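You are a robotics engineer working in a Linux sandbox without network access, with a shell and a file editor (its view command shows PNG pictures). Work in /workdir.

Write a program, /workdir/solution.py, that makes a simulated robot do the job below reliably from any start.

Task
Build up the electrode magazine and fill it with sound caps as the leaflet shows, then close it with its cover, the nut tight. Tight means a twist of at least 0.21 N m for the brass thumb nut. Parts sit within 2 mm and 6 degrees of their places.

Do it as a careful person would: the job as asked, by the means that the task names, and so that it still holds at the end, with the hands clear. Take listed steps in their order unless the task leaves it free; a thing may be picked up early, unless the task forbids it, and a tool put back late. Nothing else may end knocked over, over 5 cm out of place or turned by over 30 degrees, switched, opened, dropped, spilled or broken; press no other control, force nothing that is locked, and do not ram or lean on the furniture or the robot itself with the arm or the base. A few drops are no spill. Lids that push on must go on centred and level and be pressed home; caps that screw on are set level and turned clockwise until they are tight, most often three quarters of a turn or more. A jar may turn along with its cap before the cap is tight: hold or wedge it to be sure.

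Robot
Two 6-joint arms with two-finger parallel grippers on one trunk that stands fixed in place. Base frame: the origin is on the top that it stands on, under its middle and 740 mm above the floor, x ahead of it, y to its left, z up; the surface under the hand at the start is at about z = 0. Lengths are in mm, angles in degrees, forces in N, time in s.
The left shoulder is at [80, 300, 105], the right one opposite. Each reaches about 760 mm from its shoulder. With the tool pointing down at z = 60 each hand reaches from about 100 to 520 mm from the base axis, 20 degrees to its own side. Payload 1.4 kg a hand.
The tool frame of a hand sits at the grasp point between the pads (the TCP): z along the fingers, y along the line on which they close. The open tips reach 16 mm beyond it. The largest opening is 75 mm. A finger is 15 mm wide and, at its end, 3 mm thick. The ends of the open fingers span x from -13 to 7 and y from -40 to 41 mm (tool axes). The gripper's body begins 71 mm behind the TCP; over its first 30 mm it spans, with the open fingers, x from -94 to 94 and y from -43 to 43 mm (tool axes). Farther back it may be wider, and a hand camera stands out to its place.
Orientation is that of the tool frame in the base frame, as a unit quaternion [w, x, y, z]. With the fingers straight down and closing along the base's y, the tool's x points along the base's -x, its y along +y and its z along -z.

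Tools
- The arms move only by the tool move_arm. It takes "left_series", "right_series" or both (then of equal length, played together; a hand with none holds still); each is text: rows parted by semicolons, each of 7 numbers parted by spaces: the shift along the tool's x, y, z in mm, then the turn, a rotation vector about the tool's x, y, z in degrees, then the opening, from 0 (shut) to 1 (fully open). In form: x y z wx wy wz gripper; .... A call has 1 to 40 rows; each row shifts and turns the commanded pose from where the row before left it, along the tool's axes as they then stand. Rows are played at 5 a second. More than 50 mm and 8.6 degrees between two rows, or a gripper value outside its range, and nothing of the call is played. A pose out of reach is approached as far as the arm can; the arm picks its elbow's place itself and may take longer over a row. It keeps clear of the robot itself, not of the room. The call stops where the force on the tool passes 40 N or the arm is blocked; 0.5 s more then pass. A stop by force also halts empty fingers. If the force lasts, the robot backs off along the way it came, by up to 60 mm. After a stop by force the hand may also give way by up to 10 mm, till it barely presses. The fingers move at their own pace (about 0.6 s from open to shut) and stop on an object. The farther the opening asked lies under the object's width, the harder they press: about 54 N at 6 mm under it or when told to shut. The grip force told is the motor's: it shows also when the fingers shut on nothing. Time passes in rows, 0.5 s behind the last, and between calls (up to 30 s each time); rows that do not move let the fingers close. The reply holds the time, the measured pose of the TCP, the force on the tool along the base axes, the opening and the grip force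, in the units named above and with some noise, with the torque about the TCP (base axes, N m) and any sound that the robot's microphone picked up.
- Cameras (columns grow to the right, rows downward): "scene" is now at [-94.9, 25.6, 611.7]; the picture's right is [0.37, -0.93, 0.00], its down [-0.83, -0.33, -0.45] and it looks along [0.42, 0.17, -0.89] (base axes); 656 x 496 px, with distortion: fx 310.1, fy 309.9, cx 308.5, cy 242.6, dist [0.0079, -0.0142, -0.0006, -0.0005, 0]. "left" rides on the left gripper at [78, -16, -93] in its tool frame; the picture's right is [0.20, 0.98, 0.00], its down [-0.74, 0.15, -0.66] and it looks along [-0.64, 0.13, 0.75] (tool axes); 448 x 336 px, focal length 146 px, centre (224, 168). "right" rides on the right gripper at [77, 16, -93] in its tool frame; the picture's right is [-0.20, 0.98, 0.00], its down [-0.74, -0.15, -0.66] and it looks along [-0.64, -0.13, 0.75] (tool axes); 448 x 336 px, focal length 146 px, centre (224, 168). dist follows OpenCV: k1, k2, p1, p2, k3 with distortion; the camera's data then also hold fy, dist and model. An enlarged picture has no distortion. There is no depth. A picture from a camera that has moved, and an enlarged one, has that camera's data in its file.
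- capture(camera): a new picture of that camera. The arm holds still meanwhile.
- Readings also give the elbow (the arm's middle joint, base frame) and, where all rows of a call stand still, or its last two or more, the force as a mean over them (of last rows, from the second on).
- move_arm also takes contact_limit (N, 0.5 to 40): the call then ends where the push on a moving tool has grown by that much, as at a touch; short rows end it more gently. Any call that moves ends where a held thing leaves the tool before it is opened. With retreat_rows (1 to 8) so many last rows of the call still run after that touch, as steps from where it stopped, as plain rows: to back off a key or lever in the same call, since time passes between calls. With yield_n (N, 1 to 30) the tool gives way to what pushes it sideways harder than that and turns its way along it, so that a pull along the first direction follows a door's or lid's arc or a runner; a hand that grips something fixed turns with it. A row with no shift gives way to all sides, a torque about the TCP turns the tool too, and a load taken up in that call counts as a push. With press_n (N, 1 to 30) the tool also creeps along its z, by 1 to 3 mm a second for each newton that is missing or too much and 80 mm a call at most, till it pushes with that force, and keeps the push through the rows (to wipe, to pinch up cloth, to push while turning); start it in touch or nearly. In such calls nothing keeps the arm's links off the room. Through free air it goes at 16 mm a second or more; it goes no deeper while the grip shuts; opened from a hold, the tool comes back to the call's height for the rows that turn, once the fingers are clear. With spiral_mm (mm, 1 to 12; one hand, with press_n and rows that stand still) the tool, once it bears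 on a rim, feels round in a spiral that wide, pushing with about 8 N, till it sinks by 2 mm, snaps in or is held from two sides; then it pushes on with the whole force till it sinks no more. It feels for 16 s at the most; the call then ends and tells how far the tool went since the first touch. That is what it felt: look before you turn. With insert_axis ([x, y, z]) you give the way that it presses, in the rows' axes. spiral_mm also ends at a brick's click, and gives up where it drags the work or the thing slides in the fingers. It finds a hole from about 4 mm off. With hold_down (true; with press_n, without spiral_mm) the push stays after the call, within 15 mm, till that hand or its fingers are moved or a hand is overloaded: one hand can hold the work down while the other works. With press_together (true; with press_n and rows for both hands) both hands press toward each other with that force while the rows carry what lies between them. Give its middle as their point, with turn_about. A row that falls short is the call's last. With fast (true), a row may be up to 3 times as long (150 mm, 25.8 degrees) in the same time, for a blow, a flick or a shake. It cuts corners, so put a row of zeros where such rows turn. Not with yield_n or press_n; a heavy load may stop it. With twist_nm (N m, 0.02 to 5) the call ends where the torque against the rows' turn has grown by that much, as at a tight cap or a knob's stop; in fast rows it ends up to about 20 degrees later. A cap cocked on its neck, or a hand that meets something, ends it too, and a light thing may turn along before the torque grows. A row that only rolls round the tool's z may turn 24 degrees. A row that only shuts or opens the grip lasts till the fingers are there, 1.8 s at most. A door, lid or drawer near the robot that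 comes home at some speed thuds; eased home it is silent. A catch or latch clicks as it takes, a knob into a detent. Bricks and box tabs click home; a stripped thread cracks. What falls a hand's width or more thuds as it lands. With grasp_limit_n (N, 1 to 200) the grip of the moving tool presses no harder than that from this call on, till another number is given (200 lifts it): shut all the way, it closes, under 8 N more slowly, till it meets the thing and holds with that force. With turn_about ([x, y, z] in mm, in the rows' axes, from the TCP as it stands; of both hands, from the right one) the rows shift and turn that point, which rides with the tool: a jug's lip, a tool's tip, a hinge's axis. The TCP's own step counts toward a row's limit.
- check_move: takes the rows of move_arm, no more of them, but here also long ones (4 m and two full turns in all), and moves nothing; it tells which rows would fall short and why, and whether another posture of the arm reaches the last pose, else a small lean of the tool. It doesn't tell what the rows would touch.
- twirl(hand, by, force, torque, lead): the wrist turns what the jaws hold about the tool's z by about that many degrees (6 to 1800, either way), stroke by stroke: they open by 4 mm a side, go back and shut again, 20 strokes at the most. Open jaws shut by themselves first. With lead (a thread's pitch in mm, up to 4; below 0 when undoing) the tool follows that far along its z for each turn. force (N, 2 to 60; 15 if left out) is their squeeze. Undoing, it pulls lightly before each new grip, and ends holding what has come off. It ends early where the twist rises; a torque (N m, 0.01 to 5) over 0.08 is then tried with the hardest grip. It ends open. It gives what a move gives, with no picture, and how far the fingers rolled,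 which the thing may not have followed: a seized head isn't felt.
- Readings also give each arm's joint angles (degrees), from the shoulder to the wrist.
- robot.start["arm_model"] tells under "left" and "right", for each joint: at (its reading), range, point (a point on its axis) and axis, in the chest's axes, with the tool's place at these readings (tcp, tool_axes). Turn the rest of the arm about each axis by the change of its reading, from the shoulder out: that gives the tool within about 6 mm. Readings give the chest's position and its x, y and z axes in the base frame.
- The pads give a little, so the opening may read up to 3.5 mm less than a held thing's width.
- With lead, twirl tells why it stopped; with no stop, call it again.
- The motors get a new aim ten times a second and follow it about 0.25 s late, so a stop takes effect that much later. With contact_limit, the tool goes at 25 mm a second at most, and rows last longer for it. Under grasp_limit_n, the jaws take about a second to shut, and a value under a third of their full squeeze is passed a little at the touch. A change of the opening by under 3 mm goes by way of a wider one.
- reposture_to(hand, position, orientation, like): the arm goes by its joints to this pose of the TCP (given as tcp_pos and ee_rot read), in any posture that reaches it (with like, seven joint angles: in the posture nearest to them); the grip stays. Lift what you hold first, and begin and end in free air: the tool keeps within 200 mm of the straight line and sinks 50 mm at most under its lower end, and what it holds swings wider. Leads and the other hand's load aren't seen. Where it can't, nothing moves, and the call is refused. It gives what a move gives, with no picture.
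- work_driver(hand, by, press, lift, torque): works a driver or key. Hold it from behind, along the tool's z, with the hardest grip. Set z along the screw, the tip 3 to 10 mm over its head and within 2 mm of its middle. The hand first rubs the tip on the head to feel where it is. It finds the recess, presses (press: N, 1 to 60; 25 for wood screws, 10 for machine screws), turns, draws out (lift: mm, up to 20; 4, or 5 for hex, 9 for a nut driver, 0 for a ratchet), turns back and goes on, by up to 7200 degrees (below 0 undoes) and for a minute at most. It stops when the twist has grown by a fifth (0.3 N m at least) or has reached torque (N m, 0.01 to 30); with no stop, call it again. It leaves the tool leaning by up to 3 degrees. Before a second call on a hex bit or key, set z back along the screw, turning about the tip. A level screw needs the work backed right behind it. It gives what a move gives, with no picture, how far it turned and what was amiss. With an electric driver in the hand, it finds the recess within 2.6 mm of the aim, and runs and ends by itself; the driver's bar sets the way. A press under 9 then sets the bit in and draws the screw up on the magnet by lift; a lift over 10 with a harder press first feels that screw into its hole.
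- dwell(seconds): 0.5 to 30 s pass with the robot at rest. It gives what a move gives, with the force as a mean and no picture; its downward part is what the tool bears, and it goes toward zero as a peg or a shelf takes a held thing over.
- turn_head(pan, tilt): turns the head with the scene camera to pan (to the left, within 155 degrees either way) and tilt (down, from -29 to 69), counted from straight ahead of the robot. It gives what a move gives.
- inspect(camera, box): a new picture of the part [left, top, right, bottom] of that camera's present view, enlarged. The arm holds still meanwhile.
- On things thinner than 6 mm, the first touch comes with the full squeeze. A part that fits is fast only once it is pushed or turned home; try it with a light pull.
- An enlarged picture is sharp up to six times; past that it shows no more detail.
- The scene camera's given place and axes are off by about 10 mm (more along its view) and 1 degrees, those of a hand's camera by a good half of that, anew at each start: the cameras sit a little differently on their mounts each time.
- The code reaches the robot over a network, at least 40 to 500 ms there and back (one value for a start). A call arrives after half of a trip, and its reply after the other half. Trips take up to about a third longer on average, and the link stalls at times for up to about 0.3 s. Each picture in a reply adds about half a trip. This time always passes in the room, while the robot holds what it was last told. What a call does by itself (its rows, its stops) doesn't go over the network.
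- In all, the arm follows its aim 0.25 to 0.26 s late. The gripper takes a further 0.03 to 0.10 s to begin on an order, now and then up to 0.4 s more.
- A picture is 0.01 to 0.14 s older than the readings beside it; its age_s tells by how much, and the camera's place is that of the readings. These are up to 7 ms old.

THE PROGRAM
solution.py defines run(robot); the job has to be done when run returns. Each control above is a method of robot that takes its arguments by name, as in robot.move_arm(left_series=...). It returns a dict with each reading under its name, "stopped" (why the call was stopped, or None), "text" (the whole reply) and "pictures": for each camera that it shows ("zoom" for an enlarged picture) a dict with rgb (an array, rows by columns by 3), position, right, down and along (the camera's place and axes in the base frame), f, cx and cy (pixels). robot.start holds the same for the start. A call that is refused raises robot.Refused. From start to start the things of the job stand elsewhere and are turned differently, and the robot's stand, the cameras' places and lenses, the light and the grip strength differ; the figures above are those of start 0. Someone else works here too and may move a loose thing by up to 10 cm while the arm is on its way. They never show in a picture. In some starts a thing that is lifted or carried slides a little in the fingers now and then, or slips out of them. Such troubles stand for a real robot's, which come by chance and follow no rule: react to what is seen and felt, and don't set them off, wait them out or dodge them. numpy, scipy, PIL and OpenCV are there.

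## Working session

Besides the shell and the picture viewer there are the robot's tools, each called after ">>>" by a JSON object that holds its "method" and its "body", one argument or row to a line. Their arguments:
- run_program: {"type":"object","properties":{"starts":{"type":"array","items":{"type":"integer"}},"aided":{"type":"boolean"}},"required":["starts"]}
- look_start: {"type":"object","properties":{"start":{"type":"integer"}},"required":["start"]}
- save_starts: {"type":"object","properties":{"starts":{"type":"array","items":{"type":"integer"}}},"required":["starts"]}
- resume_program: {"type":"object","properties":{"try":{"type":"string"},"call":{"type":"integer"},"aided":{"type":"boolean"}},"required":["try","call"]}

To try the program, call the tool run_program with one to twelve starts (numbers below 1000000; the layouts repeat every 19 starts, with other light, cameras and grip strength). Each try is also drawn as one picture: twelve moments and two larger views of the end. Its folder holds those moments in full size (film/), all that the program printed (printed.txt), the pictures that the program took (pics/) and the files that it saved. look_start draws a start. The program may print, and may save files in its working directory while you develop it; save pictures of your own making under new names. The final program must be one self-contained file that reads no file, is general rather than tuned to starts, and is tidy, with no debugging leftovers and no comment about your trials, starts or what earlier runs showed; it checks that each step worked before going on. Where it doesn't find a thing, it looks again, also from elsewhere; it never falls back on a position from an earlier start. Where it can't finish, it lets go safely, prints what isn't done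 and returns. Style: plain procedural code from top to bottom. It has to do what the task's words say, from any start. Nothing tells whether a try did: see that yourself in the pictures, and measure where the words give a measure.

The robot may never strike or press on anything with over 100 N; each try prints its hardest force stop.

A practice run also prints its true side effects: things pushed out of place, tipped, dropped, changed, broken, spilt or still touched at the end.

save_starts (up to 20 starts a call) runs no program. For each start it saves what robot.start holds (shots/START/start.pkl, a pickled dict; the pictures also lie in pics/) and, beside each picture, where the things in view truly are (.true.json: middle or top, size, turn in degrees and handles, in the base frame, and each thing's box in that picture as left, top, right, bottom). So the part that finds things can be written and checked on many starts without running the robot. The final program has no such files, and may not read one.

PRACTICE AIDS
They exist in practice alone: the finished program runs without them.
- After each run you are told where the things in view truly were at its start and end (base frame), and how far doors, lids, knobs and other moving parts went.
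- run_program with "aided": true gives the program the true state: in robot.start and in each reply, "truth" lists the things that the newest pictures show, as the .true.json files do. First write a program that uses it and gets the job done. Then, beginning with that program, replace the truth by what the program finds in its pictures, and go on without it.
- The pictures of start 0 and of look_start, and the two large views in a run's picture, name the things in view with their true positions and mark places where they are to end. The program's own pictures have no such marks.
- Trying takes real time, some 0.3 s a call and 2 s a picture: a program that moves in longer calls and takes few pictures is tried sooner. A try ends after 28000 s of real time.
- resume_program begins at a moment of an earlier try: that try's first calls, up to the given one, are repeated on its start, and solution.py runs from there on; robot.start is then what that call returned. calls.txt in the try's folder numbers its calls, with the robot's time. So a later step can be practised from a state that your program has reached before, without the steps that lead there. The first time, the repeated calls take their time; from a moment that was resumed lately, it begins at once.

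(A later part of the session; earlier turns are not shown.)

```bash
cd /workdir && cat src/p7_survey.py src/p8_plan.py
```

```text
# ---------------------------------------------------------------------------------------------
# Surveying the work top with the head camera
# ---------------------------------------------------------------------------------------------

TILE = 290.0
TILE_CENTRES = {hand: np.array([(x, side * y, 0.0) for y in (145, 435, 725) for x in (70, 360, 650)][:-1])
                for hand, side in SIDE.items()}
HUES = {"red": (3.2, 1.15), "copper": (1.72, 1.75), "nut": (1.26, 1.95), "silver": (1.03, 1.0)}


def face(job, point):
    """Turn the head to the side of a point; returns a whole picture that it took from there."""
    pan = 35 if point[1] > 0 else -35
    if pan != job.pan:
        job.robot.turn_head(pan=pan, tilt=55)
        forget(job, "head")
    if pan not in job.wides:
        box = [0, 0, *job.lenses["scene"].size.astype(int).tolist()]
        job.wides[pan] = make_view(job.robot.inspect(camera="scene", box=box)["pictures"]["zoom"], "scene")
    job.pan, job.head = pan, job.wides[pan].told
    return job.wides[pan]


def close_up(job, camera, points):
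    if camera != "scene":
        return look(job, camera, points)
    face(job, np.mean(points, 0))
    return snap(job, camera, points)


def from_above(job, view, points):
    return sample(view.image, pixels(view, place(np.linalg.inv(camera_pose(view, job.errors)), points)))


def at_height(eye, points, height):
    """Where the rays from eye through points pass a height."""
    return eye + (points - eye) * (height - eye[2]) / (points[..., 2:] - eye[2])


def colour_at(view, pose, points):
    return np.median(sample(view.image, pixels(view, place(pose, points))), 0)


def on_the_top(pose, across, about):
    """Covariance of a thing that stands flat: so many mm across the top, so many degrees about z."""
    return spread_about(pose, shift(*pose[:3, 3]), [across, across, 0.2, 0.05, 0.05, about])


def guess_housing(job, view):
    """Pose, up to quarter turns, of the dark square plate with its bright dish."""
    bright = from_above(job, view, MAP_POINTS + 8 * UP).max(2)
    dark = np.clip(2.2 - 3 * bright / np.median(bright[170:420, 250:550]), 0, 1) * (bright > 0)
    around = np.dstack([*np.mgrid[-60:61, -60:61] * MAP_STEP, np.zeros((121, 121))])
    guesses = []
    for yaw in DEG * np.arange(0, 90, 7.5):
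        square = np.abs(place(turn(2, -yaw), around)).max(2)
        corners, dish, border = (part / part.sum() for part in (
            (square < 88) & (length(around) > 92), length(around) < 55, np.abs(square - 107) < 8))
        scores = cv2.filter2D(dark, -1, corners - dish - border)
        guesses.append((scores.max(), yaw, MAP_POINTS.reshape(-1, 3)[scores.argmax()]))
    _, yaw, centre = max(guesses, key=lambda guess: guess[0])
    return shift(*centre) @ turn(2, yaw)


def find_housing(job, wide):
    """Find the housing, or check the head camera against it once it is known."""
    def labelled(fit):
        red, green, blue = colour_at(view, fit.pose, segment((82, -50, 8), (82, 50, 8), 30)[:, :3])
        return min(red, green) > 1.4 * blue + 10

    guess = job.fixed["housing"] if job.fixed else guess_housing(job, wide)
    view = snap(job, "scene", place(guess, PLATE_CORNERS * 1.25))
    if job.fixed:
        return find(job, view, "housing", None, 0.4, labelled)
    for quarter in range(4):
        job.fixed["housing"] = guess @ turn(2, quarter * np.pi / 2)
        forget(job, "housing", spread=np.diag((POSE_UNITS * [25, 25, 0.01, 0.01, 0.01, 4]) ** 2))
        if find(job, view, "housing", None, 0.5, labelled, tries=12000):
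            return
    job.fixed.clear()


def robot_shadow(job, eye):
    """Mask of the map's cells that the robot hides from eye."""
    mask = patch([(0, 0), (-400, 260), (-400, -260)], 30) | patch([(0, 0)], 62)
    for hand, arm in job.arms.items():
        mask |= patch(SHOULDER[hand] + [(x, y, 0) for x in (-36, 36) for y in (-100, 100)], 8)
        hand_centres = place(tool_pose(job, hand), hand_balls(hand, arm.opening)[[0, 34, 35, 69, 70, 72, 79, -1], :3])
        for centre in np.vstack([link_balls(hand, arm.q), hand_centres]):
            ball = centre + 50 * np.vstack([circle(1, 0, 8)[:, :3], UP, -UP])
            mask |= patch(at_height(eye, np.minimum(ball, [np.inf, np.inf, eye[2] - 90]), 0))
    return mask


def largest_part(mask):
    labels, _ = ndimage.label(mask)
    return mask & (labels == np.argmax(np.append(0, np.bincount(labels.ravel())[1:])))


def opened(mask, radius):
    return distance_to(distance_to(~mask) > radius) <= radius


def map_ground(job, top, known, hidden):
    """From the top's picture: the tray, and all that is not plain top, which is taken to be tall."""
    job.top_colour = np.median(top[170:420, 200:600].reshape(-1, 3), 0)
    ratio = cv2.GaussianBlur(top / job.top_colour, (0, 0), 0.8)
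    bright = ratio.mean(2) + 1e-6
    tint = ratio / bright[..., None] - 1
    plain = (length(tint) < 0.09) & (np.abs(bright - 0.9) < 0.4) & (np.hypot(*np.gradient(bright)) < 0.028 * bright)
    blue = largest_part(opened((tint[..., 2] - tint[..., 0] > 0.45) & patch([(350, 0)], 620) & ~known, 8))
    job.floor, tray = np.zeros(plain.shape), np.zeros(plain.shape, bool)
    if blue.sum() > 2500:
        tray = patch(cv2.boxPoints(cv2.minAreaRect(MAP_POINTS[blue][:, :2].astype(np.float32))))
        job.floor[tray] = TRAY_FLOOR
    job.plain = largest_part(opened(plain, 7))
    free = job.plain | (distance_to(tray | known | hidden) < 8)
    tall = opened(~free, 26) | (~ndimage.binary_fill_holes(free) & opened(~free, 10)) | (hidden & (job.ground == TALL))
    rim = tray & (distance_to(~tray) < 7)
    job.ground, job.edges = np.where(tall, TALL, TRAY_RIM * rim), distance_to(rim | known)


def round_places(top, count):
    """Centres of the best circles of the carrier's and the cover's size in the top's picture."""
    view = make_view(dict(rgb=top, position=UP, right=[1, 0, 0], down=[0, 1, 0], along=UP, f=1, cx=0, cy=0), None)
    x, y = np.mgrid[-42:43, -42:43] * MAP_STEP + 1e-6
    ring = np.exp(-(np.hypot(x, y) - 73.5) ** 2 / 8) / (x ** 2 + y ** 2)
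    scores = sum(cv2.filter2D(view.field[..., k], -1, ring * part) for k, part in enumerate((y ** 2 - x ** 2, 2 * x * y)))
    peaks = (scores == ndimage.maximum_filter(scores, 31)) & (scores > 0.35 * (ring * (x ** 2 + y ** 2)).sum())
    return MAP_POINTS[peaks][np.argsort(-scores[peaks])[:count]]


def ring_colours(view, pose):
    return np.array([colour_at(view, pose, circle(11.2, centre, 12)[:, :3]) for centre in RING_CENTRES])


def find_carrier(job, view, centre, doubt):
    """The carrier lying flat near a place, turned so that its x axis points at the red ring."""
    def coloured(fit):
        colours = ring_colours(view, fit.pose)
        redness = np.log((colours[:, 0] + 5) / (colours[:, 2] + 5))
        fit.red = np.argmax(redness)
        blue = np.roll(redness, -fit.red) < np.median(redness) - 0.3
        return np.sum(blue != (np.array(RING_KINDS) == "silver")) <= 1

    poses = [shift(*centre) @ turn(2, yaw) for yaw in RING_ANGLES[1] * np.arange(3) / 3]
    fit = find(job, view, "carrier", [(pose, on_the_top(pose, doubt, 4)) for pose in poses], 0.4, coloured)
    return fit and fit.found @ turn(2, RING_ANGLES[fit.red])


def new_thing(job, view, kind, pose, support):
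    """A loose part. It is less sure where a hand has already looked for it in vain."""
    misses = sum(length((spot - pose[:3, 3])[:2]) < 14 for spot, missed in job.empty_spots if missed == kind)
    return SimpleNamespace(kind=kind, pose=pose, support=support - 0.15 * misses, misses=misses, ring=None, relays=0,
                           eye=camera_pose(view, job.errors)[:3, 3])


def find_discs(job, top, camera):
    """The carrier and the cover, as far as they lie on the top."""
    things = []
    for centre in round_places(top, 5):
        if length(centre - job.fixed["housing"][:3, 3]) < 120:
            continue
        colour = np.median(top[patch([centre], 45)], 0) / np.median(top[patch([centre], 110) & ~patch([centre], 80)], 0)
        kind = "carrier" if colour.mean() < 0.6 else "cover"
        if kind in [thing.kind for thing in things + job.seated]:
            continue
        view = close_up(job, camera, circle(95, centre, 12)[:, :3])
        if kind == "carrier":
            pose = find_carrier(job, view, centre, 7)
        else:
            fit = find(job, view, kind, [(shift(*centre), on_the_top(shift(*centre), 5, 0.01))], 0.5)
            pose = fit and fit.found
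        if pose is not None:
            things.append(new_thing(job, view, kind, pose, 1.0))
    return things


def resting_poses(job, kind, eye, point, doubt=3.0):
    """The ways in which a small part seen at a point may rest, with covariances: upright first."""
    floor, (radius, height) = job.floor[cells(point)], STEPS[kind][0]
    centre = shift(*at_height(eye, point, floor + height / 2))
    flat = [centre @ turn(0, flip) @ shift(z=-height / 2) for flip in (0, np.pi)]
    guesses = [(pose, on_the_top(pose, doubt, 0.01)) for pose in flat]
    propped = (-22, 22) if job.edges[cells(point)] < 14 else ()
    for pitch in DEG * np.array((0, *propped)):
        for yaw in DEG * np.arange(0, 360 * (kind != "burnt"), 30):
            centre = shift(*at_height(eye, point, floor + radius + 8 * abs(pitch))) @ turn(2, yaw)
            pose = centre @ turn(1, np.pi / 2 + pitch) @ shift(z=-height / 2)
            guesses.append((pose, spread_about(pose, centre, [doubt, doubt, 1, 0.01, 5, 10])))
    return guesses[:1] + guesses[2:] + guesses[1:2] * (kind == "nut")


def kind_by_colour(job, view, pose):
    """What the colour tells of a small part that has this pose before the camera."""
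    inside = np.vstack([circle(4.5, height * UP, 8)[:, :3] for height in (5, 8, 11, 14, 17)])
    colours = sample(view.image, pixels(view, place(pose, inside))) + 4
    colour = np.median(colours[np.argsort(colours[:, 2] / colours[:, 0])[:16]], 0)
    kind = min(HUES, key=lambda kind: length(np.log(colour[:2] / colour[1:] / HUES[kind])))
    dark = np.median(colours[:, 1]) < (0.5 if view.camera == "scene" else 0.3) * job.top_colour[1]
    return "burnt" if dark and colour[0] < 1.35 * colour[1] else kind


def find_resting(job, view, kind, eye, point, least, doubt=3.0, before=None):
    """Fit a small part seen from eye at a point. It rests upright, or as before, unless another way fits far better."""
    def bonus(pose):
        return 0.1 * (lean(pose) < DEG or (before is not None and pose[:3, 2] @ before[:3, 2] > 0.85))

    guesses = [(pose, spread, bonus(pose)) for pose, spread in resting_poses(job, kind, eye, point, doubt)]
    return find(job, view, kind, guesses, least, lambda fit: kind_by_colour(job, view, fit.pose) == kind,
                tries=int(100 * doubt))


def likely_spots(job, view, centre):
    """Rows of a score and a point near centre where the edges look like a small part's outline."""
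    camera = camera_pose(view, job.errors)
    to_camera = np.linalg.inv(camera)
    box = pixels(view, place(to_camera, circle(125, centre + 11 * UP, 16)[:, :3]))
    low, high = np.maximum(box.min(0), 0).astype(int), np.maximum(box.max(0), 0).astype(int)
    field = view.field[low[1]:high[1], low[0]:high[0]]
    if field.size < 2000:
        return np.zeros((0, 4))
    field, scores = cv2.GaussianBlur(field, (0, 0), 0.7), []
    for kind, count in (("copper", 7), ("silver", 1), ("nut", 7)):
        for pose, _ in resting_poses(job, kind, camera[:3, 3], centre + 11 * UP)[:count]:
            rows = outline_of(kind, place(np.linalg.inv(pose), [camera[:3, 3]])[0])
            spots, normals = projected(view, rows, to_camera @ pose)
            spots = np.round(spots - pixels(view, place(to_camera, [centre + 11 * UP]))).astype(int)
            half = np.abs(spots).max()
            kernel = np.zeros((2 * half + 1, 2 * half + 1, 2), np.float32)
            np.add.at(kernel, tuple(half + spots.T[::-1]), doubled(normals) / len(rows))
            scores.append(sum(cv2.filter2D(field[..., k], -1, kernel[..., k], borderType=0) for k in (0, 1)))
    scores = np.max(scores, 0)
    down, across = np.nonzero((scores == ndimage.maximum_filter(scores, 15)) & (scores > 0.25))
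    rays = np.column_stack([(np.column_stack([across, down]) + low - view.centre) / view.focal, np.ones(len(down))])
    points = at_height(camera[:3, 3], place(camera, rays), 11)
    return np.column_stack([scores[down, across], points])[np.abs(points - centre)[:, :2].max(1) < TILE / 4 + 4]


def wanted(job, kind):
    """How many parts of a kind are still to be put in."""
    return (*RING_KINDS, "carrier", "cover", "nut").count(kind) - [thing.kind for thing in job.seated].count(kind)


def find_small_parts(job, tiles):
    def taken(point):
        return any(length((point - middle(thing))[:2]) < STEPS[thing.kind][0][0] + 5 for thing in things)

    spots = [(*spot, view) for centre, view in tiles for corner in circle(TILE / 8 ** 0.5, centre, 4)[:, :3]
             if job.searchable[patch([corner], TILE / 3)].any() for spot in likely_spots(job, view, corner)]
    things, closer_looks = [], 0
    for score, *point, view in sorted(spots, key=lambda spot: -spot[0]):
        point, camera = np.array(point), camera_pose(view, job.errors)
        kind = kind_by_colour(job, view, np.linalg.inv(camera) @ shift(*point - 11 * UP))
        missing = sum(thing.kind == kind and thing.support > 0.5 for thing in things) < wanted(job, kind)
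        if not job.searchable[cells(point)] or taken(point) or (score < 0.4 and not missing):
            continue
        forget(job, "view")
        fit = find_resting(job, view, kind, camera[:3, 3], point, 0.2)
        if fit and fit.support < 0.55 and missing and closer_looks < 25:
            closer_looks += 1
            fit = find_resting(job, close_up(job, view.camera, [point]), kind, camera[:3, 3], point, 0.2)
        thing = fit and new_thing(job, view, kind, fit.found, fit.support)
        if thing and not taken(middle(thing)):
            things.append(thing)
    things.sort(key=lambda thing: -thing.support)
    return [thing for index, thing in enumerate(things) if thing.support + 0.15 * thing.misses > 0.38
            or sum(other.kind == thing.kind for other in things[:index]) < wanted(job, thing.kind)]


def top_picture(job, tiles):
    """The work top as if seen from straight above, pieced together from views of its tiles."""
    top = np.zeros(MAP_POINTS.shape, np.float32)
    nearest = np.argmin([length(MAP_POINTS - centre) for centre, _ in tiles], 0)
    for index, (_, view) in enumerate(tiles):
        top[nearest == index] = from_above(job, view, MAP_POINTS[nearest == index])
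    return top


def survey(job):
    """Map the work top and find the loose parts. Returns False if the housing is not found."""
    first, job.wides, tiles = not job.fixed, {}, []
    for centres in TILE_CENTRES.values():
        find_housing(job, face(job, centres[0]))
        tiles += [(centre, snap(job, "scene", circle(TILE * 0.83, centre, 4)[:, :3], 0)) for centre in centres]
    if not job.fixed:
        return False
    if first:
        anchor(job, "housing")
    forget(job, "head")
    top = top_picture(job, tiles)
    job.loose = find_discs(job, top, "scene")
    known = patch(place(job.fixed["housing"], PLATE_CORNERS), 2)
    for thing in job.loose:
        known |= patch([thing.pose[:3, 3]], 76)
    shadows = [robot_shadow(job, wide.told[:3, 3]) for wide in job.wides.values()]
    hidden = np.where(MAP_POINTS[..., 1] > 0, *shadows) | (top.max(2) == 0)
    map_ground(job, top, known, hidden)
    reachable = (distance_to(job.plain | (job.floor > 0)) < 28) & ~known
    job.searchable = reachable & (distance_to(~hidden) < 8)
    job.loose += find_small_parts(job, tiles)
    job.searchable = reachable | hidden
    for thing in job.loose:
        job.ground[patch([middle(thing)], 30) & (job.ground == TALL) & (thing.support > 0.5)] = 0
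    return True


# ---------------------------------------------------------------------------------------------
# Planning. A hold is the pose of a part in the tool's frame.
# ---------------------------------------------------------------------------------------------

WIDTH = {"copper": 16, "silver": 16, "red": 19, "nut": 32, "cover": 32, "carrier": 36}
GRIP_HEIGHT = {"copper": 7, "silver": 7, "red": 11.5, "nut": 7.5, "cover": 6, "carrier": 12}
ENTRY = {"copper": 9, "silver": 9, "red": 9, "nut": 11, "cover": 27, "carrier": 52}
PAD = np.array([0.0, 0.0, 11.0])
GRASP_GAP, RELEASE_GAP, HOVER = 13, 8, 45
TILTS = (0, -10, -20, -30, 8, 16, 24, 31, 37, 42, 46, 50)
FAR_TILTS = [(tilt, roll) for tilt in range(44, 69, 2) for roll in range(-48, 49, 6)]


def lifted(hand, poses, rise):
    """Tool poses raised straight up, or, far out, swung up about the shoulder."""
    out = poses[..., :3, 3] - SHOULDER[hand]
    reach = length(out[..., :2])
    pivot = shift(*SHOULDER[hand]) @ turn(2, heading(out)) @ shift(*LINKS[1])
    swung = pivot @ turn(1, -rise / reach) @ np.linalg.inv(pivot) @ poses
    return np.where(np.asarray(reach > 490)[..., None, None], swung, shift(z=rise) @ poses)


def pose_costs(job, hand, poses, opening, rises):
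    """How awkward each tool pose and the way up from it are; infinite if they can't be done."""
    balls = hand_balls(hand, opening)
    costs, good = np.full(len(poses), np.inf), np.arange(len(poses))
    room, gap, own = np.full((3, len(poses)), np.inf)
    for rise in rises[::-1]:
        tools = lifted(hand, poses[good], rise)
        q = rough_joints(job, hand, tools)
        room[good] = np.minimum(room[good], joint_room(q) / DEG)
        reached = room[good] > 0.5
        good, q, centres = good[reached], q[reached], place(tools[reached], balls[:, :3])
        above = ground_gap(job, centres, balls[:, 3] + 2 * (balls[:, 3] > 10))
        own[good] = np.minimum(own[good], own_gap(hand, q, balls))
        gap[good] = np.min([gap[good], clearance(job, centres, balls[:, 3] + 3 * (balls[:, 3] > 10), 1.5), 3 * above,
                            clearance(job, link_balls(hand, q)[:, 5:], 48)], 0)
        good = good[(gap[good] > 0.5) & (own[good] > -12)]
    costs[good] = 20 / (room[good] + 4) + 16 / (gap[good] + 0.5) + np.maximum(30 - own[good], 0) / 4
    return costs


def squared_hold(hold, kind):
    """A hold as the shut fingers make it: centred between the pads and in line with them."""
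    upright = turn(1, np.arctan2(hold[0, 2], hold[2, 2]))
    if kind == "carrier":
        upright = upright @ turn(2, heading((np.linalg.inv(upright) @ hold)[:3, 0]))
    return shift(*place(hold, [12 * UP])[0] * [1, 0, 1]) @ upright @ shift(z=-12)


def tools_at(tools, point, centre, opening, lowest):
    """Turned tools moved so that a point of each is over a centre and its lowest fingertip has a height."""
    tips = np.vstack([finger_points(FINGER_HULLS[0][:4], opening, side) for side in (-1, 1)])
    tools[:, :2, 3] = centre[:2] - tools[:, :2, :3] @ point
    tools[:, 2, 3] = lowest - place(tools, tips)[..., 2].min(1)
    return tools


def grasp_poses(job, hand, thing):
    """Tool poses in which a part might be gripped with nothing else between the fingers, with a cost of each."""
    kind, pose, opening = thing.kind, thing.pose, WIDTH[thing.kind] + GRASP_GAP
    if is_lying(pose):
        yaws, tilts, rises = heading(pose[:3, 2]) + np.array([0, np.pi]), np.arange(-35, 51, 5), (0, 2.5)
        centre = place(pose, [{"red": 16, "nut": 12}.get(kind, 9.5) * UP])[0]
        lowest = centre[2] - 5
    else:
        yaws, tilts, rises = heading(pose[:3, 3] - SHOULDER[hand]) + DEG * np.arange(0, 360, 10), TILTS, (0, 5)
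        centre = pose[:3, 3]
        lowest = centre[2] + (GRIP_HEIGHT[kind] if pose[2, 2] > 0 else -14)
    yaw, tilt, rise = (grid.ravel() for grid in np.meshgrid(yaws, DEG * np.array(tilts), rises))
    tools = tools_at(tool_turn(yaw, tilt), PAD, centre, opening, lowest + rise)
    between = place(tools, np.linspace((1, -opening / 2, 16), (1, opening / 2, 16), 9))
    costs = (tilt / (25 * DEG)) ** 2 * (not is_lying(pose)) + 8 * (rise > 0)
    return tools, np.where(clearance(job, between, 4) > 0, costs, np.inf)


def seat_options(job, hand, kind, hold, seat, slack=0):
    """Poses of a part on its seat that the hand can bring about, with their costs."""
    if abs(np.arctan2(hold[0, 2], -hold[2, 2])) > ((2 if kind == "nut" else 32) + slack) * DEG:
        return seat[None], np.array([np.inf])
    goals = seat @ turn(2, DEG * np.arange(0, 1 if kind == "carrier" else 360, 15))
    tools = goals @ np.linalg.inv(hold)
    costs = pose_costs(job, hand, tools, WIDTH[kind] + RELEASE_GAP, (4, 15, ENTRY[kind] + 18))
    return goals, costs + np.nan_to_num(rough_joints(job, hand, tools)[:, 5]) ** 2


def nearer_hand(job):
    return min(SIDE, key=lambda hand: length(job.fixed["housing"][:3, 3] - SHOULDER[hand]))


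def free_spots(job, thing):
    """Places on the plain top where a part may be set down, with a cost of each."""
    gaps = np.min([distance_to(~job.plain), *job.room.values()], 0) - STEPS[thing.kind][0][0]
    points, gaps = MAP_POINTS[::12, ::12].reshape(-1, 3), gaps[::12, ::12].ravel()
    reach = length((points - SHOULDER[nearer_hand(job)])[:, :2])
    costs = (100 / np.clip(gaps, 1, 70) + np.maximum(np.abs(reach - 310) - 80, 0) / 12
             + length(points - job.fixed["housing"][:3, 3]) / 300)
    usable = (gaps > 12) & (points[:, 0] > 90) & (length(points - thing.pose[:3, 3] * [1, 1, 0]) > 60 * (not is_lying(thing.pose)))
    return points[usable], costs[usable]


def relay_options(job, hand, thing, hold, spots):
    """Poses in which a held part can be set down, with their costs: on its foot, or a lying cap just turned."""
    points, spot_costs = spots
    spot_costs = spot_costs + np.maximum(length((points - SHOULDER[hand])[:, :2]) - 560, 0) / 10
    best = np.argsort(spot_costs)[:120:6]
    leans = [0] if thing.kind == "carrier" else [0, -8, 8, -15, 15, -21, 21] + [-90, 90, -98, 98] * int(lean(thing.pose) > 1)
    index, yaw, tip = (grid.ravel() for grid in np.meshgrid(best, DEG * np.arange(0, 360, 20), DEG * np.array(leans)))
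    goals = turn(2, yaw) @ turn(1, tip)
    goals[:, :3, 3] = points[index] + np.outer(STEPS[thing.kind][0][0] * np.abs(np.sin(tip)), UP)
    outward = np.sin(tip) * np.cos(yaw - heading(points[index] - SHOULDER[nearer_hand(job)]))
    costs = spot_costs[index] + np.where(is_lying(goals), 45 + 10 * outward, (tip / (7 * DEG)) ** 2)
    possible = np.pi - lean(goals @ np.linalg.inv(hold)) < 53 * DEG
    goals, costs = goals[possible], costs[possible]
    return goals, costs + pose_costs(job, hand, goals @ np.linalg.inv(hold), WIDTH[thing.kind] + RELEASE_GAP, (0, HOVER))


def failure_costs(job, tools):
    """What it costs to try tool poses that are like ones that have failed."""
    return sum(40 * np.exp(-(length(step_between(failed, tools) / POSE_UNITS) / width) ** 2)
               for failed, width in job.failed_grasps)


def plan_grasp(job, thing, seat):
    """The hand, tool pose and opening with which to take a part: for its seat if possible, else for a relay."""
    map_room(job, thing)
    spots, grasps, plans = free_spots(job, thing), [], []
    for hand in SIDE:
        tools, costs = grasp_poses(job, hand, thing)
        costs += pose_costs(job, hand, tools, WIDTH[thing.kind] + GRASP_GAP, (0, 15, HOVER)) + failure_costs(job, tools)
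        grasps += [(costs[index], hand, tools[index]) for index in np.flatnonzero(costs < np.inf)]
    tried = set()
    for cost, hand, tool in sorted(grasps, key=lambda grasp: grasp[0]):
        hold = squared_hold(np.linalg.inv(tool) @ thing.pose, thing.kind)
        alike = (hand, *np.round(hold[:3, :3], 2).ravel())
        if alike in tried or (plans and cost > min(plan[0] for plan in plans)):
            continue
        tried.add(alike)
        onward = seat_options(job, hand, thing.kind, hold, seat)[1].min()
        if onward == np.inf and len(spots[0]) and (not plans or cost + 14 < min(plan[0] for plan in plans)):
            onward = 12 + relay_options(job, hand, thing, hold, spots)[1].min(initial=np.inf)
        if onward < np.inf:
            plans.append((cost + onward + 1.5 * (hand != nearer_hand(job)), hand, tool, WIDTH[thing.kind] + GRASP_GAP))
    return min(plans, key=lambda plan: plan[0])[1:] if plans else None


def plan_drag(job, thing):
    """The hand, tool pose and opening with which to drag a part that is too far to lift.

    The hand is rolled to keep its camera off the top. It pinches a cap, or hooks its shut tips into a bore.
    """
    hand = min(SIDE, key=lambda hand: length(thing.pose[:3, 3] - SHOULDER[hand]))
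    out = thing.pose[:3, 3] - SHOULDER[hand]
    if length(out[:2]) < 600 or is_lying(thing.pose):
        return None
    tilt, roll = DEG * np.array(FAR_TILTS).T
    tools = tool_turn(heading(out), tilt, roll)
    if thing.kind in RING_KINDS:
        opening = WIDTH[thing.kind] + 17
        tools = tools_at(tools, np.array([5, 0, 13]), thing.pose[:3, 3], opening, thing.pose[2, 3] + 4.5)
    else:
        opening, corners = 0, place(tools, [finger_points(FINGER_HULLS[0][1], 0, side) for side in (-1, 1)])
        bore = thing.pose[:3, 3] + place(turn(2, heading(out)), [(1, 0, STEPS[thing.kind][-1][1] - 2)])
        tools[:, :3, 3] = bore - corners.mean(1) + np.outer(np.abs(np.diff(corners[..., 2])) / 2, UP)
    costs = pose_costs(job, hand, tools, opening, (0, HOVER)) + np.abs(roll) / (4 * DEG) + failure_costs(job, tools)
    return (hand, tools[np.argmin(costs)], opening) if costs.min() < np.inf else None


def held_balls(job, hand):
    arm = job.arms[hand]
    if arm.part is None:
        return np.zeros((0, 4))
    radius = STEPS[arm.part.kind][0][0]
    rim = np.vstack([circle(share * (radius - 6), 6 * UP, 16)[:, :3] for share in (0.5, 1)])
    return np.column_stack([place(hold_of(job, hand), rim), np.full(len(rim), 7)])


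def hold_of(job, hand):
    return camera_mount(job, hand) @ job.arms[hand].seen


def path_gap(job, hand, path):
    """The least gap to things along a path of joint readings, counted larger near its ends."""
    arm = job.arms[hand]
    q = np.vstack([np.linspace(a, b, 30) for a, b in zip([arm.q] + path, path)])
    tools = true_tool(hand, job.errors, q, np.array([0, 9, 5.5, 0.7, 0, 0]), 0)
    balls = np.vstack([hand_balls(hand, max(arm.opening, arm.grip * FULL_OPENING)), held_balls(job, hand)])
    centres = place(tools, balls[:, :3])
    gaps = np.min([clearance(job, centres, balls[:, 3]), ground_gap(job, centres, balls[:, 3]),
                   clearance(job, link_balls(hand, q)[:, 5:], 48)], 0)
    from_ends = np.minimum(*(length(tools[:, :3, 3] - tools[end, :3, 3]) for end in (0, -1)))
    return (gaps + np.maximum(16 - from_ends / 2, 0)).min()


def raised_joints(hand, q, rise):
    reach = length((forward(hand, q)[:3, 3] - SHOULDER[hand])[:2])
    return q - rise / max(reach, 250) * np.eye(6)[1]


def folded_joints(q):
    return FOLDED + q * [1, 0, 0, 0, 0, 0]


def travel(job, hand, goal, opening=None, onward=()):
    """Go to joint readings by the simplest way that keeps clear of things, if the way onward is open too."""
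    q = job.arms[hand].q
    paths = [[goal]] + [[raised_joints(hand, q, rise), raised_joints(hand, goal, rise), goal] for rise in (45, 90)]
    paths += [[raised_joints(hand, q, 60), folded_joints(q), folded_joints(goal), raised_joints(hand, goal, 60), goal]]
    if job.arms[hand].parked:
        paths = [paths[-1][1:]]
    gaps = np.array([min(path_gap(job, hand, path), 18) - 0.1 * index for index, path in enumerate(paths)])
    for index in np.argsort(-gaps):
        if gaps[index] > min(gaps.max() - 1, 6) and is_allowed(job, hand, paths[index] + list(onward), opening):
            job.arms[hand].parked = False
            return follow(job, hand, paths[index], opening, rest=2)
    return False


def park(job, hand):
    arm, goal = job.arms[hand], PARKED * [SIDE[hand], 1, 1, 1, 1, 1]
    for _ in range(2):
        arm.parked = arm.parked or follow(job, hand, [raised_joints(hand, arm.q, 60), folded_joints(arm.q),
                                                      folded_joints(goal), goal])
    return arm.parked
```

```bash
cd /workdir && cat src/p9_handle.py src/pa_nut.py src/pz_run.py
```

```text
# ---------------------------------------------------------------------------------------------
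# Looking with a hand's camera, picking up, setting down and putting in
# ---------------------------------------------------------------------------------------------

def body_points(kind, pose):
    """Points round a part, each step of it in its own array."""
    bottoms = [0] + [top for _, top in STEPS[kind]]
    return [place(pose, np.vstack([circle(radius, height * UP, 20)[:, :3] for height in (bottom, top)]))
            for (radius, top), bottom in zip(STEPS[kind], bottoms)]


def look(job, hand, points, margin=8):
    view = snap(job, hand, points, margin)
    hide_gripper(job, view)
    return view


def look_at_magazine(job, hand, tries=3000):
    """Measure where the hand is against the housing, or against the carrier once that is in."""
    arm = job.arms[hand]
    name = "carrier" if "carrier" in job.fixed else "housing"
    extent = circle(72, 8 * UP, 16)[:, :3] if name == "carrier" else np.vstack([PLATE_CORNERS, SPINDLE_TOP * UP])
    view = look(job, hand, place(job.fixed[name], extent), 8 if arm.known else 40)
    to_camera = np.linalg.inv(camera_pose(view, job.errors))
    in_front = [(thing.kind, to_camera @ thing.pose) for thing in job.seated if thing.kind in RING_KINDS]
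    for kind, pose in in_front:
        hide(view, place(pose, np.vstack([circle(STEPS[kind][0][0], z * UP, 12)[:, :3] for z in (9, 21)])), 2)
    if arm.part is not None:
        for points in body_points(arm.part.kind, arm.seen)[arm.part.kind == "cover":]:
            hide(view, points)
    return find(job, view, name, None, 0.4, tries=tries)


def viewpoints(job, hand, centre, distances):
    """Joint readings from which a hand's camera sees a point past the fingers, with a cost of each."""
    yaw, tilt, roll, distance = (grid.ravel() for grid in np.meshgrid(
        heading(centre - SHOULDER[hand]) + DEG * np.arange(-60, 61, 20), DEG * np.arange(-10, 46, 11),
        DEG * np.array([-50, 0, 50]), distances))
    tools = tool_turn(yaw, tilt, roll)
    sight = tools[:, :3, :3] @ [-0.24, 0, 0.97]
    tools[:, :3, 3] = centre - tools[:, :3, :3] @ MOUNT[hand][:3, 3] - distance[:, None] * sight
    map_room(job)
    balls, q = hand_balls(hand, FULL_OPENING), rough_joints(job, hand, tools)
    centres = place(tools, balls[:, :3])
    usable = ((joint_room(q) > 6 * DEG) & (clearance(job, centres, balls[:, 3]) > 45)
              & (own_gap(hand, q, balls) > 30))
    return q[usable], (np.abs(q[:, 4:]).sum(1) + np.abs(distance - distances[1]) / 100)[usable]


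def calibrate(job, hand):
    """Learn an arm's errors from its fingers and from views of the magazine out of unlike postures."""
    arm = job.arms[hand]
    q, costs = viewpoints(job, hand, job.fixed["housing"][:3, 3] + 25 * UP, (210, 260, 330))
    unlike, found, fingers = np.full(len(q), 9.0), 0, False
    for _ in range(min(12, len(q))):
        goal = q[np.argmax(unlike - 0.1 * costs)]
        unlike = np.minimum(unlike, length((q - goal) * [2, 2, 2, 1, 1, 0.6]))
        if travel(job, hand, goal, FULL_OPENING):
            fingers = fingers or find_fingers(job, hand)
            found += look_at_magazine(job, hand, 3000 if arm.known else 15000) is not None
            arm.known = found >= 2
        if found == 6:
            break
    return arm.known


def search_with_hands(job, kind):
    """Look over the work top with the hand cameras until a part of a kind turns up that can be taken."""
    for hand in (nearer_hand(job), OTHER[nearer_hand(job)]):
        if not (park(job, OTHER[hand]) and (job.arms[hand].known or calibrate(job, hand))):
            continue
        for centre in [centre for centre in TILE_CENTRES[hand] if job.searchable[patch([centre], TILE / 2)].sum() > 2500]:
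            q, costs = viewpoints(job, hand, centre, (300, 360, 430))
            if not any(travel(job, hand, goal, FULL_OPENING) for goal in q[np.argsort(costs)[:9:4]]):
                continue
            tiles = [(centre, look(job, hand, circle(TILE * 0.83, centre, 4)[:, :3], 0))]
            things = find_small_parts(job, tiles) if kind in PROFILES else find_discs(job, top_picture(job, tiles), hand)
            for thing in things:
                if thing.kind == kind and thing.support > 0.4 and not thing.misses:
                    job.loose = [other for other in job.loose if length(middle(other) - middle(thing)) > 15] + [thing]
                    if plan_for(job, thing):
                        return


def look_at_part(job, hand, thing, doubt):
    """Measure a loose part anew. With a large doubt, whether it stands or lies is asked anew too."""
    view = look(job, hand, np.vstack(body_points(thing.kind, thing.pose) + [middle(thing) + 3 * doubt * np.array(
        [[1, 1, 0], [1, -1, 0], [-1, 1, 0], [-1, -1, 0]])]))
    least = 0.25 if thing.kind == "silver" else 0.35
    if thing.kind in PROFILES and doubt > 2:
        fit = find_resting(job, view, thing.kind, thing.eye, middle(thing), least, doubt, thing.pose)
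    else:
        spread = on_the_top(thing.pose, doubt, 1.5 if thing.kind == "carrier" else 0.01)
        if is_lying(thing.pose):
            centre = shift(*middle(thing)) @ turn(2, heading(thing.pose[:3, 2]))
            spread = spread_about(thing.pose, centre, [doubt, doubt, 0.7, 0.01, 4, 4])
        fit = find(job, view, thing.kind, [(thing.pose, spread)], least)
    if fit:
        thing.pose = fit.found
    else:
        unsettle(job, hand)
    return fit


def look_at_held(job, hand, doubt=1.0):
    """Measure how the held part sits before the hand's camera. Its distance is a mean of all looks since it slid."""
    arm, hold = job.arms[hand], hold_of(job, hand)
    kind = arm.part.kind
    view = look(job, hand, np.vstack(body_points(kind, tool_pose(job, hand) @ hold)), 6)
    spread = spread_about(hold, shift(*PAD), np.array([1.3, 0.5, 1.3, 0.7, 2.5, 0.7]) * doubt)
    fits = search(view, lambda eye: outline_of(kind, eye), [(arm.seen, spread, 0)])
    if not fits or fits[0].support < 0.3:
        return None
    before, arm.seen = arm.seen[:3, 3], fits[0].pose.copy()
    scale = length(before) / length(arm.seen[:3, 3])
    arm.looks = arm.looks + 1 if length(scale * arm.seen[:3, 3] - before) < 0.8 else 1
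    arm.seen[:3, 3] *= scale + (1 - scale) / arm.looks
    return fits[0]


def is_holding(job, hand):
    arm = job.arms[hand]
    return -4.5 < arm.opening - WIDTH[arm.part.kind] < 5


def move_tool(job, hand, pose, rises, opening=None, stride=15.0):
    """Move through a tool pose raised by each of some heights."""
    path = [exact_joints(job, hand, lifted(hand, pose, rise)) for rise in rises]
    return joint_room(np.array(path)).min() > -2 * DEG and follow(job, hand, path, opening, stride, 2, True)


def approach(job, hand, thing, grasp, opening):
    """Bring the hand to a planned tool pose at a part. Tells 'there', 'moved' (plan anew) or 'lost'."""
    planned = thing.pose

    def tool():
        twist = heading(thing.pose[:3, 2]) - heading(planned[:3, 2]) if is_lying(planned) else 0.0
        return shift(*place(thing.pose, [10 * UP])[0]) @ turn(2, twist) @ shift(*-place(planned, [10 * UP])[0]) @ grasp

    def miss():
        return (place(tool_pose(job, hand), [PAD]) - place(tool(), [PAD]))[0]

    resync(job, hand)
    if not travel(job, hand, rough_joints(job, hand, lifted(hand, grasp, HOVER)), opening and opening + 8,
                  [rough_joints(job, hand, grasp)]):
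        job.failed_grasps.append((grasp, 20))
        return "moved"
    seen = look_at_part(job, hand, thing, 6) or (note(job, job.robot.dwell(seconds=1)) and look_at_part(job, hand, thing, 9))
    if seen and (np.abs(planned - thing.pose)[:3, 2].max() > 0.3 or length((planned - thing.pose)[:3, 3]) > 12):
        return "moved"
    for rises in ((30, 16), (6,)):
        if seen and move_tool(job, hand, tool(), rises, opening):
            seen = look_at_part(job, hand, thing, 2) or look_at_part(job, hand, thing, 4)
    for attempt in range(2 if seen and miss()[2] < 25 else 0):
        if attempt and miss()[2] < 3:
            follow(job, hand, [raised_joints(hand, job.arms[hand].q, 7 - miss()[2])], stride=10.0)
        target = place(tool(), [PAD])[0]
        aim(job, hand, PAD, target, 1.5, 2)
        lower(job, hand, PAD, target[2])
        if not look_at_part(job, hand, thing, 2) or np.all(np.abs(miss()) < 2.5):
            break
    if seen and length(miss()[:2]) < 4.5 and miss()[2] < 4:
        return "there"
    job.failed_grasps.append((grasp, 20))
    move_tool(job, hand, tool_pose(job, hand), (12, 30))
    if seen:
        return "moved"
    job.empty_spots.append((planned[:3, 3], thing.kind))
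    thing.misses += 1
    return "lost"


def draw_nearer(job, hand, thing):
    """Pull a hooked or pinched part a little way toward the shoulder, where there is most room for it."""
    radius, start, pinched = STEPS[thing.kind][0][0], tool_pose(job, hand), thing.kind in RING_KINDS
    headings = heading(SHOULDER[hand] - thing.pose[:3, 3]) + DEG * np.array([0, -20, 20, -40, 40])
    pulls = place(turn(2, headings), np.outer(np.linspace(0, 90 if pinched else 55, 6), [1, 0, 0]))
    pull = pulls[np.argmax(np.minimum(clearance(job, thing.pose[:3, 3] + pulls[:, 1:], radius), 25 if pinched else 10))]
    follow(job, hand, [], 0.0, rest=2)
    path = [raised_joints(hand, exact_joints(job, hand, shift(*step) @ start), 0 if pinched else -12) for step in pull]
    pulled = follow(job, hand, path, stride=6.0, rest=2)
    follow(job, hand, [], pinched * FULL_OPENING / 2, rest=2)
    follow(job, hand, [raised_joints(hand, job.arms[hand].q, rise) for rise in (20, HOVER)], FULL_OPENING / 2, 15.0, 2)
    thing.pose, thing.relays = shift(*pull[-1]) @ thing.pose, thing.relays + 1
    return pulled and look_at_part(job, hand, thing, 9)


def grip(job, hand, thing):
    """Shut the fingers on a part, lift it and see that it came along."""
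    arm = job.arms[hand]
    arm.part, arm.taken_at, arm.looks = thing, tool_pose(job, hand), 1
    arm.seen = np.linalg.inv(camera_mount(job, hand)) @ squared_hold(np.linalg.inv(arm.taken_at) @ thing.pose, thing.kind)
    follow(job, hand, [], 0.0, rest=2)
    if not is_holding(job, hand):
        job.failed_grasps.append((arm.taken_at, 15))
        let_go(job, hand, GRASP_GAP)
        return False
    job.loose = [other for other in job.loose if other is not thing]
    return move_tool(job, hand, arm.taken_at, (12, HOVER)) and is_holding(job, hand) and look_at_held(job, hand, 1.5)


def let_go(job, hand, gap=RELEASE_GAP):
    arm = job.arms[hand]
    follow(job, hand, [], WIDTH[arm.part.kind] + gap, rest=2)
    arm.part = None
    return move_tool(job, hand, tool_pose(job, hand), (12, 25, HOVER))


def set_down(job, hand):
    """Set the held part on a free place from where it is easier to take, or else back where it was."""
    arm = job.arms[hand]
    thing, hold = arm.part, hold_of(job, hand)
    goals, costs = relay_options(job, hand, thing, hold, free_spots(job, thing))
    for goal in [goals[index] for index in np.argsort(costs)[:18:3] if costs[index] < np.inf] + [None]:
        tool = arm.taken_at if goal is None else goal @ np.linalg.inv(hold)
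        if not is_holding(job, hand):
            break
        if not travel(job, hand, rough_joints(job, hand, lifted(hand, tool, HOVER)), onward=[rough_joints(job, hand, tool)]):
            continue
        if goal is not None:
            look_at_held(job, hand)
            tool = shift(*(goal - tool @ hold_of(job, hand))[:3, 3]) @ tool
        if move_tool(job, hand, tool, (20, 8, 2)) and (lower(job, hand, PAD, place(tool, [PAD])[0, 2] - 1.5) < 8 or goal is None):
            if goal is not None:
                thing.pose = goal if is_lying(goal) else shift(*goal[:2, 3]) @ turn(2, heading(goal[:3, 0]))
            thing.relays, thing.misses, thing.eye = thing.relays + 1, 0, middle(thing) + 500 * UP
            job.loose.append(thing)
            return let_go(job, hand)
        move_tool(job, hand, tool_pose(job, hand), (12, HOVER))
    return False


def held_offset(job, hand, seat):
    """Where the foot of the held part is, in the frame of a seat."""
    return (np.linalg.inv(seat) @ tool_pose(job, hand) @ hold_of(job, hand))[:3, 3]


def line_up(job, hand, goal_of, tolerance):
    """Bring the held part over the mouth of its seat, so that the shoulder alone can lower it in."""
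    arm = job.arms[hand]
    entry = ENTRY[arm.part.kind]

    def tool(rise):
        return goal_of() @ shift(z=rise) @ np.linalg.inv(hold_of(job, hand))

    for _ in range(4):
        if not travel(job, hand, rough_joints(job, hand, tool(entry + 20)), onward=[rough_joints(job, hand, tool(2))]):
            return False
        if not (look_at_magazine(job, hand) and (look_at_held(job, hand) or look_at_held(job, hand, 3))):
            unsettle(job, hand)
            continue
        mouth = exact_joints(job, hand, tool(entry - 2))
        if joint_room(mouth) < -2 * DEG or not follow(job, hand, [raised_joints(hand, mouth, rise) for rise in (16, 8)],
                                                      stride=15, rest=2, learn=True):
            return False
        for _ in range(3):
            seen = look_at_magazine(job, hand)
            miss = aim(job, hand, hold_of(job, hand)[:3, 3], place(goal_of(), [(entry - 2) * UP])[0], tolerance)
            if miss < 1.6 * tolerance:
                break
        planned = hold_of(job, hand)
        if seen and miss < 3 * tolerance and look_at_held(job, hand) and length((hold_of(job, hand) - planned)[:3, 3]) < 0.8:
            return True
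    return False


def put_in(job, hand, goal_of):
    """Lower the held part into its seat, still holding it. It is in if it gets down far enough."""
    kind = job.arms[hand].part.kind
    small = kind in RING_KINDS
    for _ in range(4):
        if not line_up(job, hand, goal_of, 0.7 if small else 1.0):
            return False
        lower(job, hand, hold_of(job, hand)[:3, 3], goal_of()[2, 3] + ENTRY[kind] - 8)
        look_at_magazine(job, hand)
        if not small and held_offset(job, hand, goal_of())[2] < ENTRY[kind] - 4:
            move_tool(job, hand, goal_of() @ np.linalg.inv(hold_of(job, hand)), np.linspace(ENTRY[kind] - 10, 0, 4), stride=9)
            lower(job, hand, hold_of(job, hand)[:3, 3], goal_of()[2, 3])
            look_at_magazine(job, hand)
            look_at_held(job, hand)
        if not is_holding(job, hand):
            return False
        height = held_offset(job, hand, goal_of())[2]
        if height < (6.3 if small else 3.0):
            return True
        move_tool(job, hand, tool_pose(job, hand), np.linspace(5, ENTRY[kind] + 15 - height, 3))
    return False


def is_seen_seated(job, hand, kind, seat):
    """Whether the hand's camera shows a part of a kind in a seat."""
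    def outline(eye):
        rows = outline_of(kind, eye)
        return rows[rows[:, 2] > 9] if kind in RING_KINDS else rows

    view = look(job, hand, np.vstack(body_points(kind, seat)), 10)
    spread = spread_about(seat, seat, [0.6, 0.6, 0.6, 1, 1, 0.8] if kind in RING_KINDS else [0.6, 0.6, 0.6, 0.2, 0.2, 0.8])
    return find(job, view, kind, [(seat, spread)], 0.5 if kind == "red" else 0.33, outline=outline, tries=500)


def look_from_elsewhere(job, hand, kind, seat):
    """Whether a part of a kind shows in a seat from any of three other viewpoints."""
    q, costs = viewpoints(job, hand, seat[:3, 3], (170, 200, 260))
    for goal in q[np.argsort(costs)[:24:8]]:
        if travel(job, hand, goal, FULL_OPENING) and look_at_magazine(job, hand) and is_seen_seated(job, hand, kind, seat):
            return True
    return False


# ---------------------------------------------------------------------------------------------
# Screwing on the nut
# ---------------------------------------------------------------------------------------------

NUT_HOLD = shift(z=16 + GRIP_HEIGHT["nut"]) @ turn(1, np.pi)
NUT_SEAT = DISH_FLOOR + 41
TIGHT, FREE_TWIST = 0.21, 0.12  # N m; the second is what the wrist's own friction shows
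RUNNING_GRIP, FULL_GRIP = 35, 200  # N


def nut_pose(job, yaw, height):
    return job.fixed["housing"] @ shift(z=height) @ turn(2, yaw)


def stroke_yaws(job, hand):
    """The longest run of headings through which the hand can turn the nut clockwise."""
    yaws = -DEG * np.arange(0, 720, 10)
    tools = nut_pose(job, yaws, NUT_SEAT) @ np.linalg.inv(NUT_HOLD)
    possible = np.isfinite(pose_costs(job, hand, tools, WIDTH["nut"] + 16, (2, 15)))
    return yaws[largest_part(possible & (np.abs(rough_joints(job, hand, tools)[:, 5]) < 105 * DEG))]


def turn_hand(job, hand, yaws, height, hold, stride=5.0):
    path = [exact_joints(job, hand, nut_pose(job, yaw, height) @ np.linalg.inv(hold)) for yaw in yaws]
    return follow(job, hand, path, stride=stride, rest=2)


def turn_nut(job, hand, yaws, height, twists):
    """Turn the held nut through a stroke, bit by bit. Returns False where the twist outgrows the earlier ones."""
    for index in range(1, len(yaws), 2):
        if not turn_hand(job, hand, yaws[index:index + 2], height, hold_of(job, hand)):
            return False
        twists.append(job.arms[hand].twist)
        if twists[-1] > np.median(twists) + 0.2:
            return False
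    return True


def nut_height(job, hand):
    """Height of the held nut's foot above the work top, or None if it isn't seen on the spindle."""
    if look_at_magazine(job, hand) and look_at_held(job, hand):
        offset = held_offset(job, hand, job.fixed["housing"])
        if length(offset[:2]) < 3:
            return offset[2]
    return None


def start_thread(job, hand, yaws):
    """Set the nut on the spindle and turn it, lightly pressed, until it holds against a pull."""
    for _ in range(5):
        if not line_up(job, hand, lambda: nut_pose(job, yaws[0], NUT_SEAT), 0.5):
            return False
        lower(job, hand, hold_of(job, hand)[:3, 3], SPINDLE_TOP - 5)
        height = nut_height(job, hand)
        if height and height < SPINDLE_TOP - 0.5:
            turn_nut(job, hand, yaws, height - 6, [1.5 * FREE_TWIST] * 3)
        yaw = heading((np.linalg.inv(job.fixed["housing"]) @ tool_pose(job, hand) @ hold_of(job, hand))[:3, 0])
        turn_hand(job, hand, [yaw], SPINDLE_TOP + 5, hold_of(job, hand))
        height = nut_height(job, hand)
        if height and height < SPINDLE_TOP - 2:
            return turn_hand(job, hand, [yaw], height, hold_of(job, hand))
    return False


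def regrip_nut(job, hand, yaws, height, force):
    """Open the fingers, turn them back to the start of a stroke and shut them on the nut again."""
    arm = job.arms[hand]
    done = [heading((np.linalg.inv(nut_pose(job, yaw, 0)) @ tool_pose(job, hand) @ NUT_HOLD)[:3, 0]) for yaw in yaws]
    follow(job, hand, [], WIDTH["nut"] + 18, rest=2)
    part, arm.part = arm.part, None
    resync(job, hand)
    turn_hand(job, hand, yaws[np.argmin(np.abs(done))::-1], height + 1, NUT_HOLD, 15.0)
    look_at_magazine(job, hand)
    aim(job, hand, NUT_HOLD[:3, 3], nut_pose(job, 0, height)[:3, 3], 1.5, 2)
    lower(job, hand, NUT_HOLD[:3, 3], height + 0.5)
    follow(job, hand, [], 0.0, rest=4, grasp_limit_n=force)
    arm.part = part
    arm.seen = np.linalg.inv(tool_pose(job, hand) @ camera_mount(job, hand)) @ nut_pose(job, yaws[0], height)
    return is_holding(job, hand)


def twist_felt(job, hand):
    """The twist that the hand puts on what it holds, as a mean of some readings."""
    twists = []
    for _ in range(2):
        note(job, job.robot.dwell(seconds=0.5))
        twists.append(job.arms[hand].twist)
    return np.mean(twists)


def tighten(job, hand, yaws, height, free):
    """Turn the nut on in small steps. Returns the most twist beyond that of the free nut."""
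    most = 0.0
    for angle in np.arange(2, 25, 2):
        turn_hand(job, hand, [yaws[0] - angle * DEG], height - 1, hold_of(job, hand))
        most = max(most, twist_felt(job, hand) - free)
        if most > 1.8 * TIGHT or (angle > 10 and most < 0.1):
            break
    return most


def run_down(job, hand, yaws):
    """Run the started nut down stroke by stroke. Returns whether it ends on the cover and tight."""
    height, twists, rounds = nut_height(job, hand) or SPINDLE_TOP - 5, [FREE_TWIST] * 3, 0
    for _ in range(400 // len(yaws)):
        if not regrip_nut(job, hand, yaws, height, RUNNING_GRIP):
            continue
        if turn_nut(job, hand, yaws, height - 1, twists):
            height = nut_height(job, hand) or height
        elif regrip_nut(job, hand, yaws, height, FULL_GRIP):
            twist = tighten(job, hand, yaws, height, np.median(twists))
            height = nut_height(job, hand) or height
            rounds += twist > 0.1
            if twist > 1.8 * TIGHT or rounds == 3:
                return twist > 1.2 * TIGHT and height < NUT_SEAT + 2
    return False


# ---------------------------------------------------------------------------------------------
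# The job, step by step
# ---------------------------------------------------------------------------------------------

ORDER = {"carrier": "cap carrier", "red": "red end stop", "copper": "copper cap", "silver": "silver cap",
         "cover": "clear cover", "nut": "thumb nut"}
MOST_STEPS, MOST_SETBACKS = 140, 14
SEAT_HEIGHT = {"carrier": DISH_FLOOR, "cover": DISH_FLOOR + 25, "nut": NUT_SEAT}


def seat_pose(job, kind, ring=None):
    if kind in SEAT_HEIGHT:
        return job.fixed["housing"] @ shift(z=SEAT_HEIGHT[kind])
    return job.fixed["carrier"] @ shift(*RING_CENTRES[ring, :2])


def free_rings(job, kind):
    taken = [thing.ring for thing in job.seated]
    return [ring for ring, wants in enumerate(RING_KINDS) if wants == kind and ring not in taken] or [None]


def plan_for(job, thing):
    """How to move a part on: whether by dragging, and the hand, its pose and its opening. None if there is no way."""
    grasp = plan_grasp(job, thing, seat_pose(job, thing.kind, free_rings(job, thing.kind)[0]))
    plan = grasp or plan_drag(job, thing)
    return plan and (grasp is None, *plan)


def count_as_seated(job, kind, ring):
    job.seated.append(SimpleNamespace(kind=kind, ring=ring, pose=seat_pose(job, kind, ring)))
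    if kind == "carrier":
        job.fixed["carrier"] = job.seated[-1].pose
        forget(job, "carrier", spread=np.diag((POSE_UNITS * [0.5, 0.5, 0.2, 0.1, 0.1, 0.8]) ** 2))
    return True


def seat_part(job, hand):
    """Put the held part in a seat, or, where the hand can't reach one, down for another grasp."""
    kind = job.arms[hand].part.kind
    hold, options = squared_hold(hold_of(job, hand), kind), []
    for ring in free_rings(job, kind):
        seat = seat_pose(job, kind, ring)
        goals, costs = seat_options(job, hand, kind, hold, seat, 5)
        costs += failure_costs(job, goals @ np.linalg.inv(hold))
        options.append((costs.min(), ring, np.linalg.inv(seat) @ goals[np.argmin(costs)]))
    cost, ring, turned = min(options, key=lambda option: option[0])
    if cost == np.inf:
        return set_down(job, hand)
    if kind == "nut":
        yaws = stroke_yaws(job, hand)
        if len(yaws) < 5 or not start_thread(job, hand, yaws):
            return False
        job.tight = run_down(job, hand, yaws) or (nut_height(job, hand) is not None and run_down(job, hand, yaws))
    elif not put_in(job, hand, lambda: seat_pose(job, kind, ring) @ turned):
        job.failed_grasps.append((seat_pose(job, kind, ring) @ turned @ np.linalg.inv(hold), 20))
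        return False
    let_go(job, hand, 18 if kind == "nut" else RELEASE_GAP)
    seat = seat_pose(job, kind, ring)
    if job.tight or is_seen_seated(job, hand, kind, seat) or look_from_elsewhere(job, hand, kind, seat):
        return count_as_seated(job, kind, ring)
    job.unseen.append((kind, ring))
    return False


def next_plan(job, kind):
    """The part of a kind to take next, with its plan: one just set down, else a sure one near the magazine."""
    def rank(thing):
        return (length((thing.pose - job.fixed["housing"])[:3, 3]) - 3000 * min(thing.support, 0.55)
                + 2000 * (thing.misses - (thing.relays > 0)))

    for thing in sorted((thing for thing in job.loose if thing.kind == kind and thing.relays < 5), key=rank):
        plan = plan_for(job, thing)
        if plan:
            return thing, plan
    return None, None


def fetch(job, kind):
    """Move one part of a kind a step on. Returns False where the work top has to be surveyed anew."""
    thing, plan = next_plan(job, kind)
    if plan is None or thing.misses:
        search_with_hands(job, kind)
        thing, plan = next_plan(job, kind)
    drag, hand, *grasp = plan or (False, nearer_hand(job))
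    if not park(job, OTHER[hand]):
        return False
    if not job.arms[hand].known:
        return calibrate(job, hand)
    if plan is None or thing.misses:
        for ring in free_rings(job, kind):
            if (kind, ring) in job.unseen and look_from_elsewhere(job, hand, kind, seat_pose(job, kind, ring)):
                return count_as_seated(job, kind, ring)
    if plan is None:
        return False
    map_room(job, thing)
    outcome = approach(job, hand, thing, *grasp)
    if outcome != "there":
        return outcome == "moved" or (thing.support < 0.45 and thing.misses == 1)
    if drag:
        return draw_nearer(job, hand, thing)
    return grip(job, hand, thing) and seat_part(job, hand)


def clear_hands(job):
    """Set down what a hand still holds, and take both arms out of the way."""
    for hand, arm in job.arms.items():
        if arm.part is not None and is_holding(job, hand):
            set_down(job, hand)
        if arm.part is not None and not is_holding(job, hand):
            arm.part = None
        park(job, hand)


def run(robot):
    job, surveyed, setbacks = new_job(robot), False, 0
    for _ in range(MOST_STEPS):
        kind = next((kind for kind in ORDER if wanted(job, kind)), None)
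        if kind is None or setbacks > MOST_SETBACKS:
            break
        if not surveyed:
            clear_hands(job)
        surveyed = (surveyed or survey(job)) and fetch(job, kind)
        setbacks += not surveyed
    clear_hands(job)
    for kind in ORDER:
        if wanted(job, kind):
            print(f"Not done: {wanted(job, kind)} x {ORDER[kind]} not in place.")
    if not job.tight:
        print("Not done: the nut is not tight.")
```

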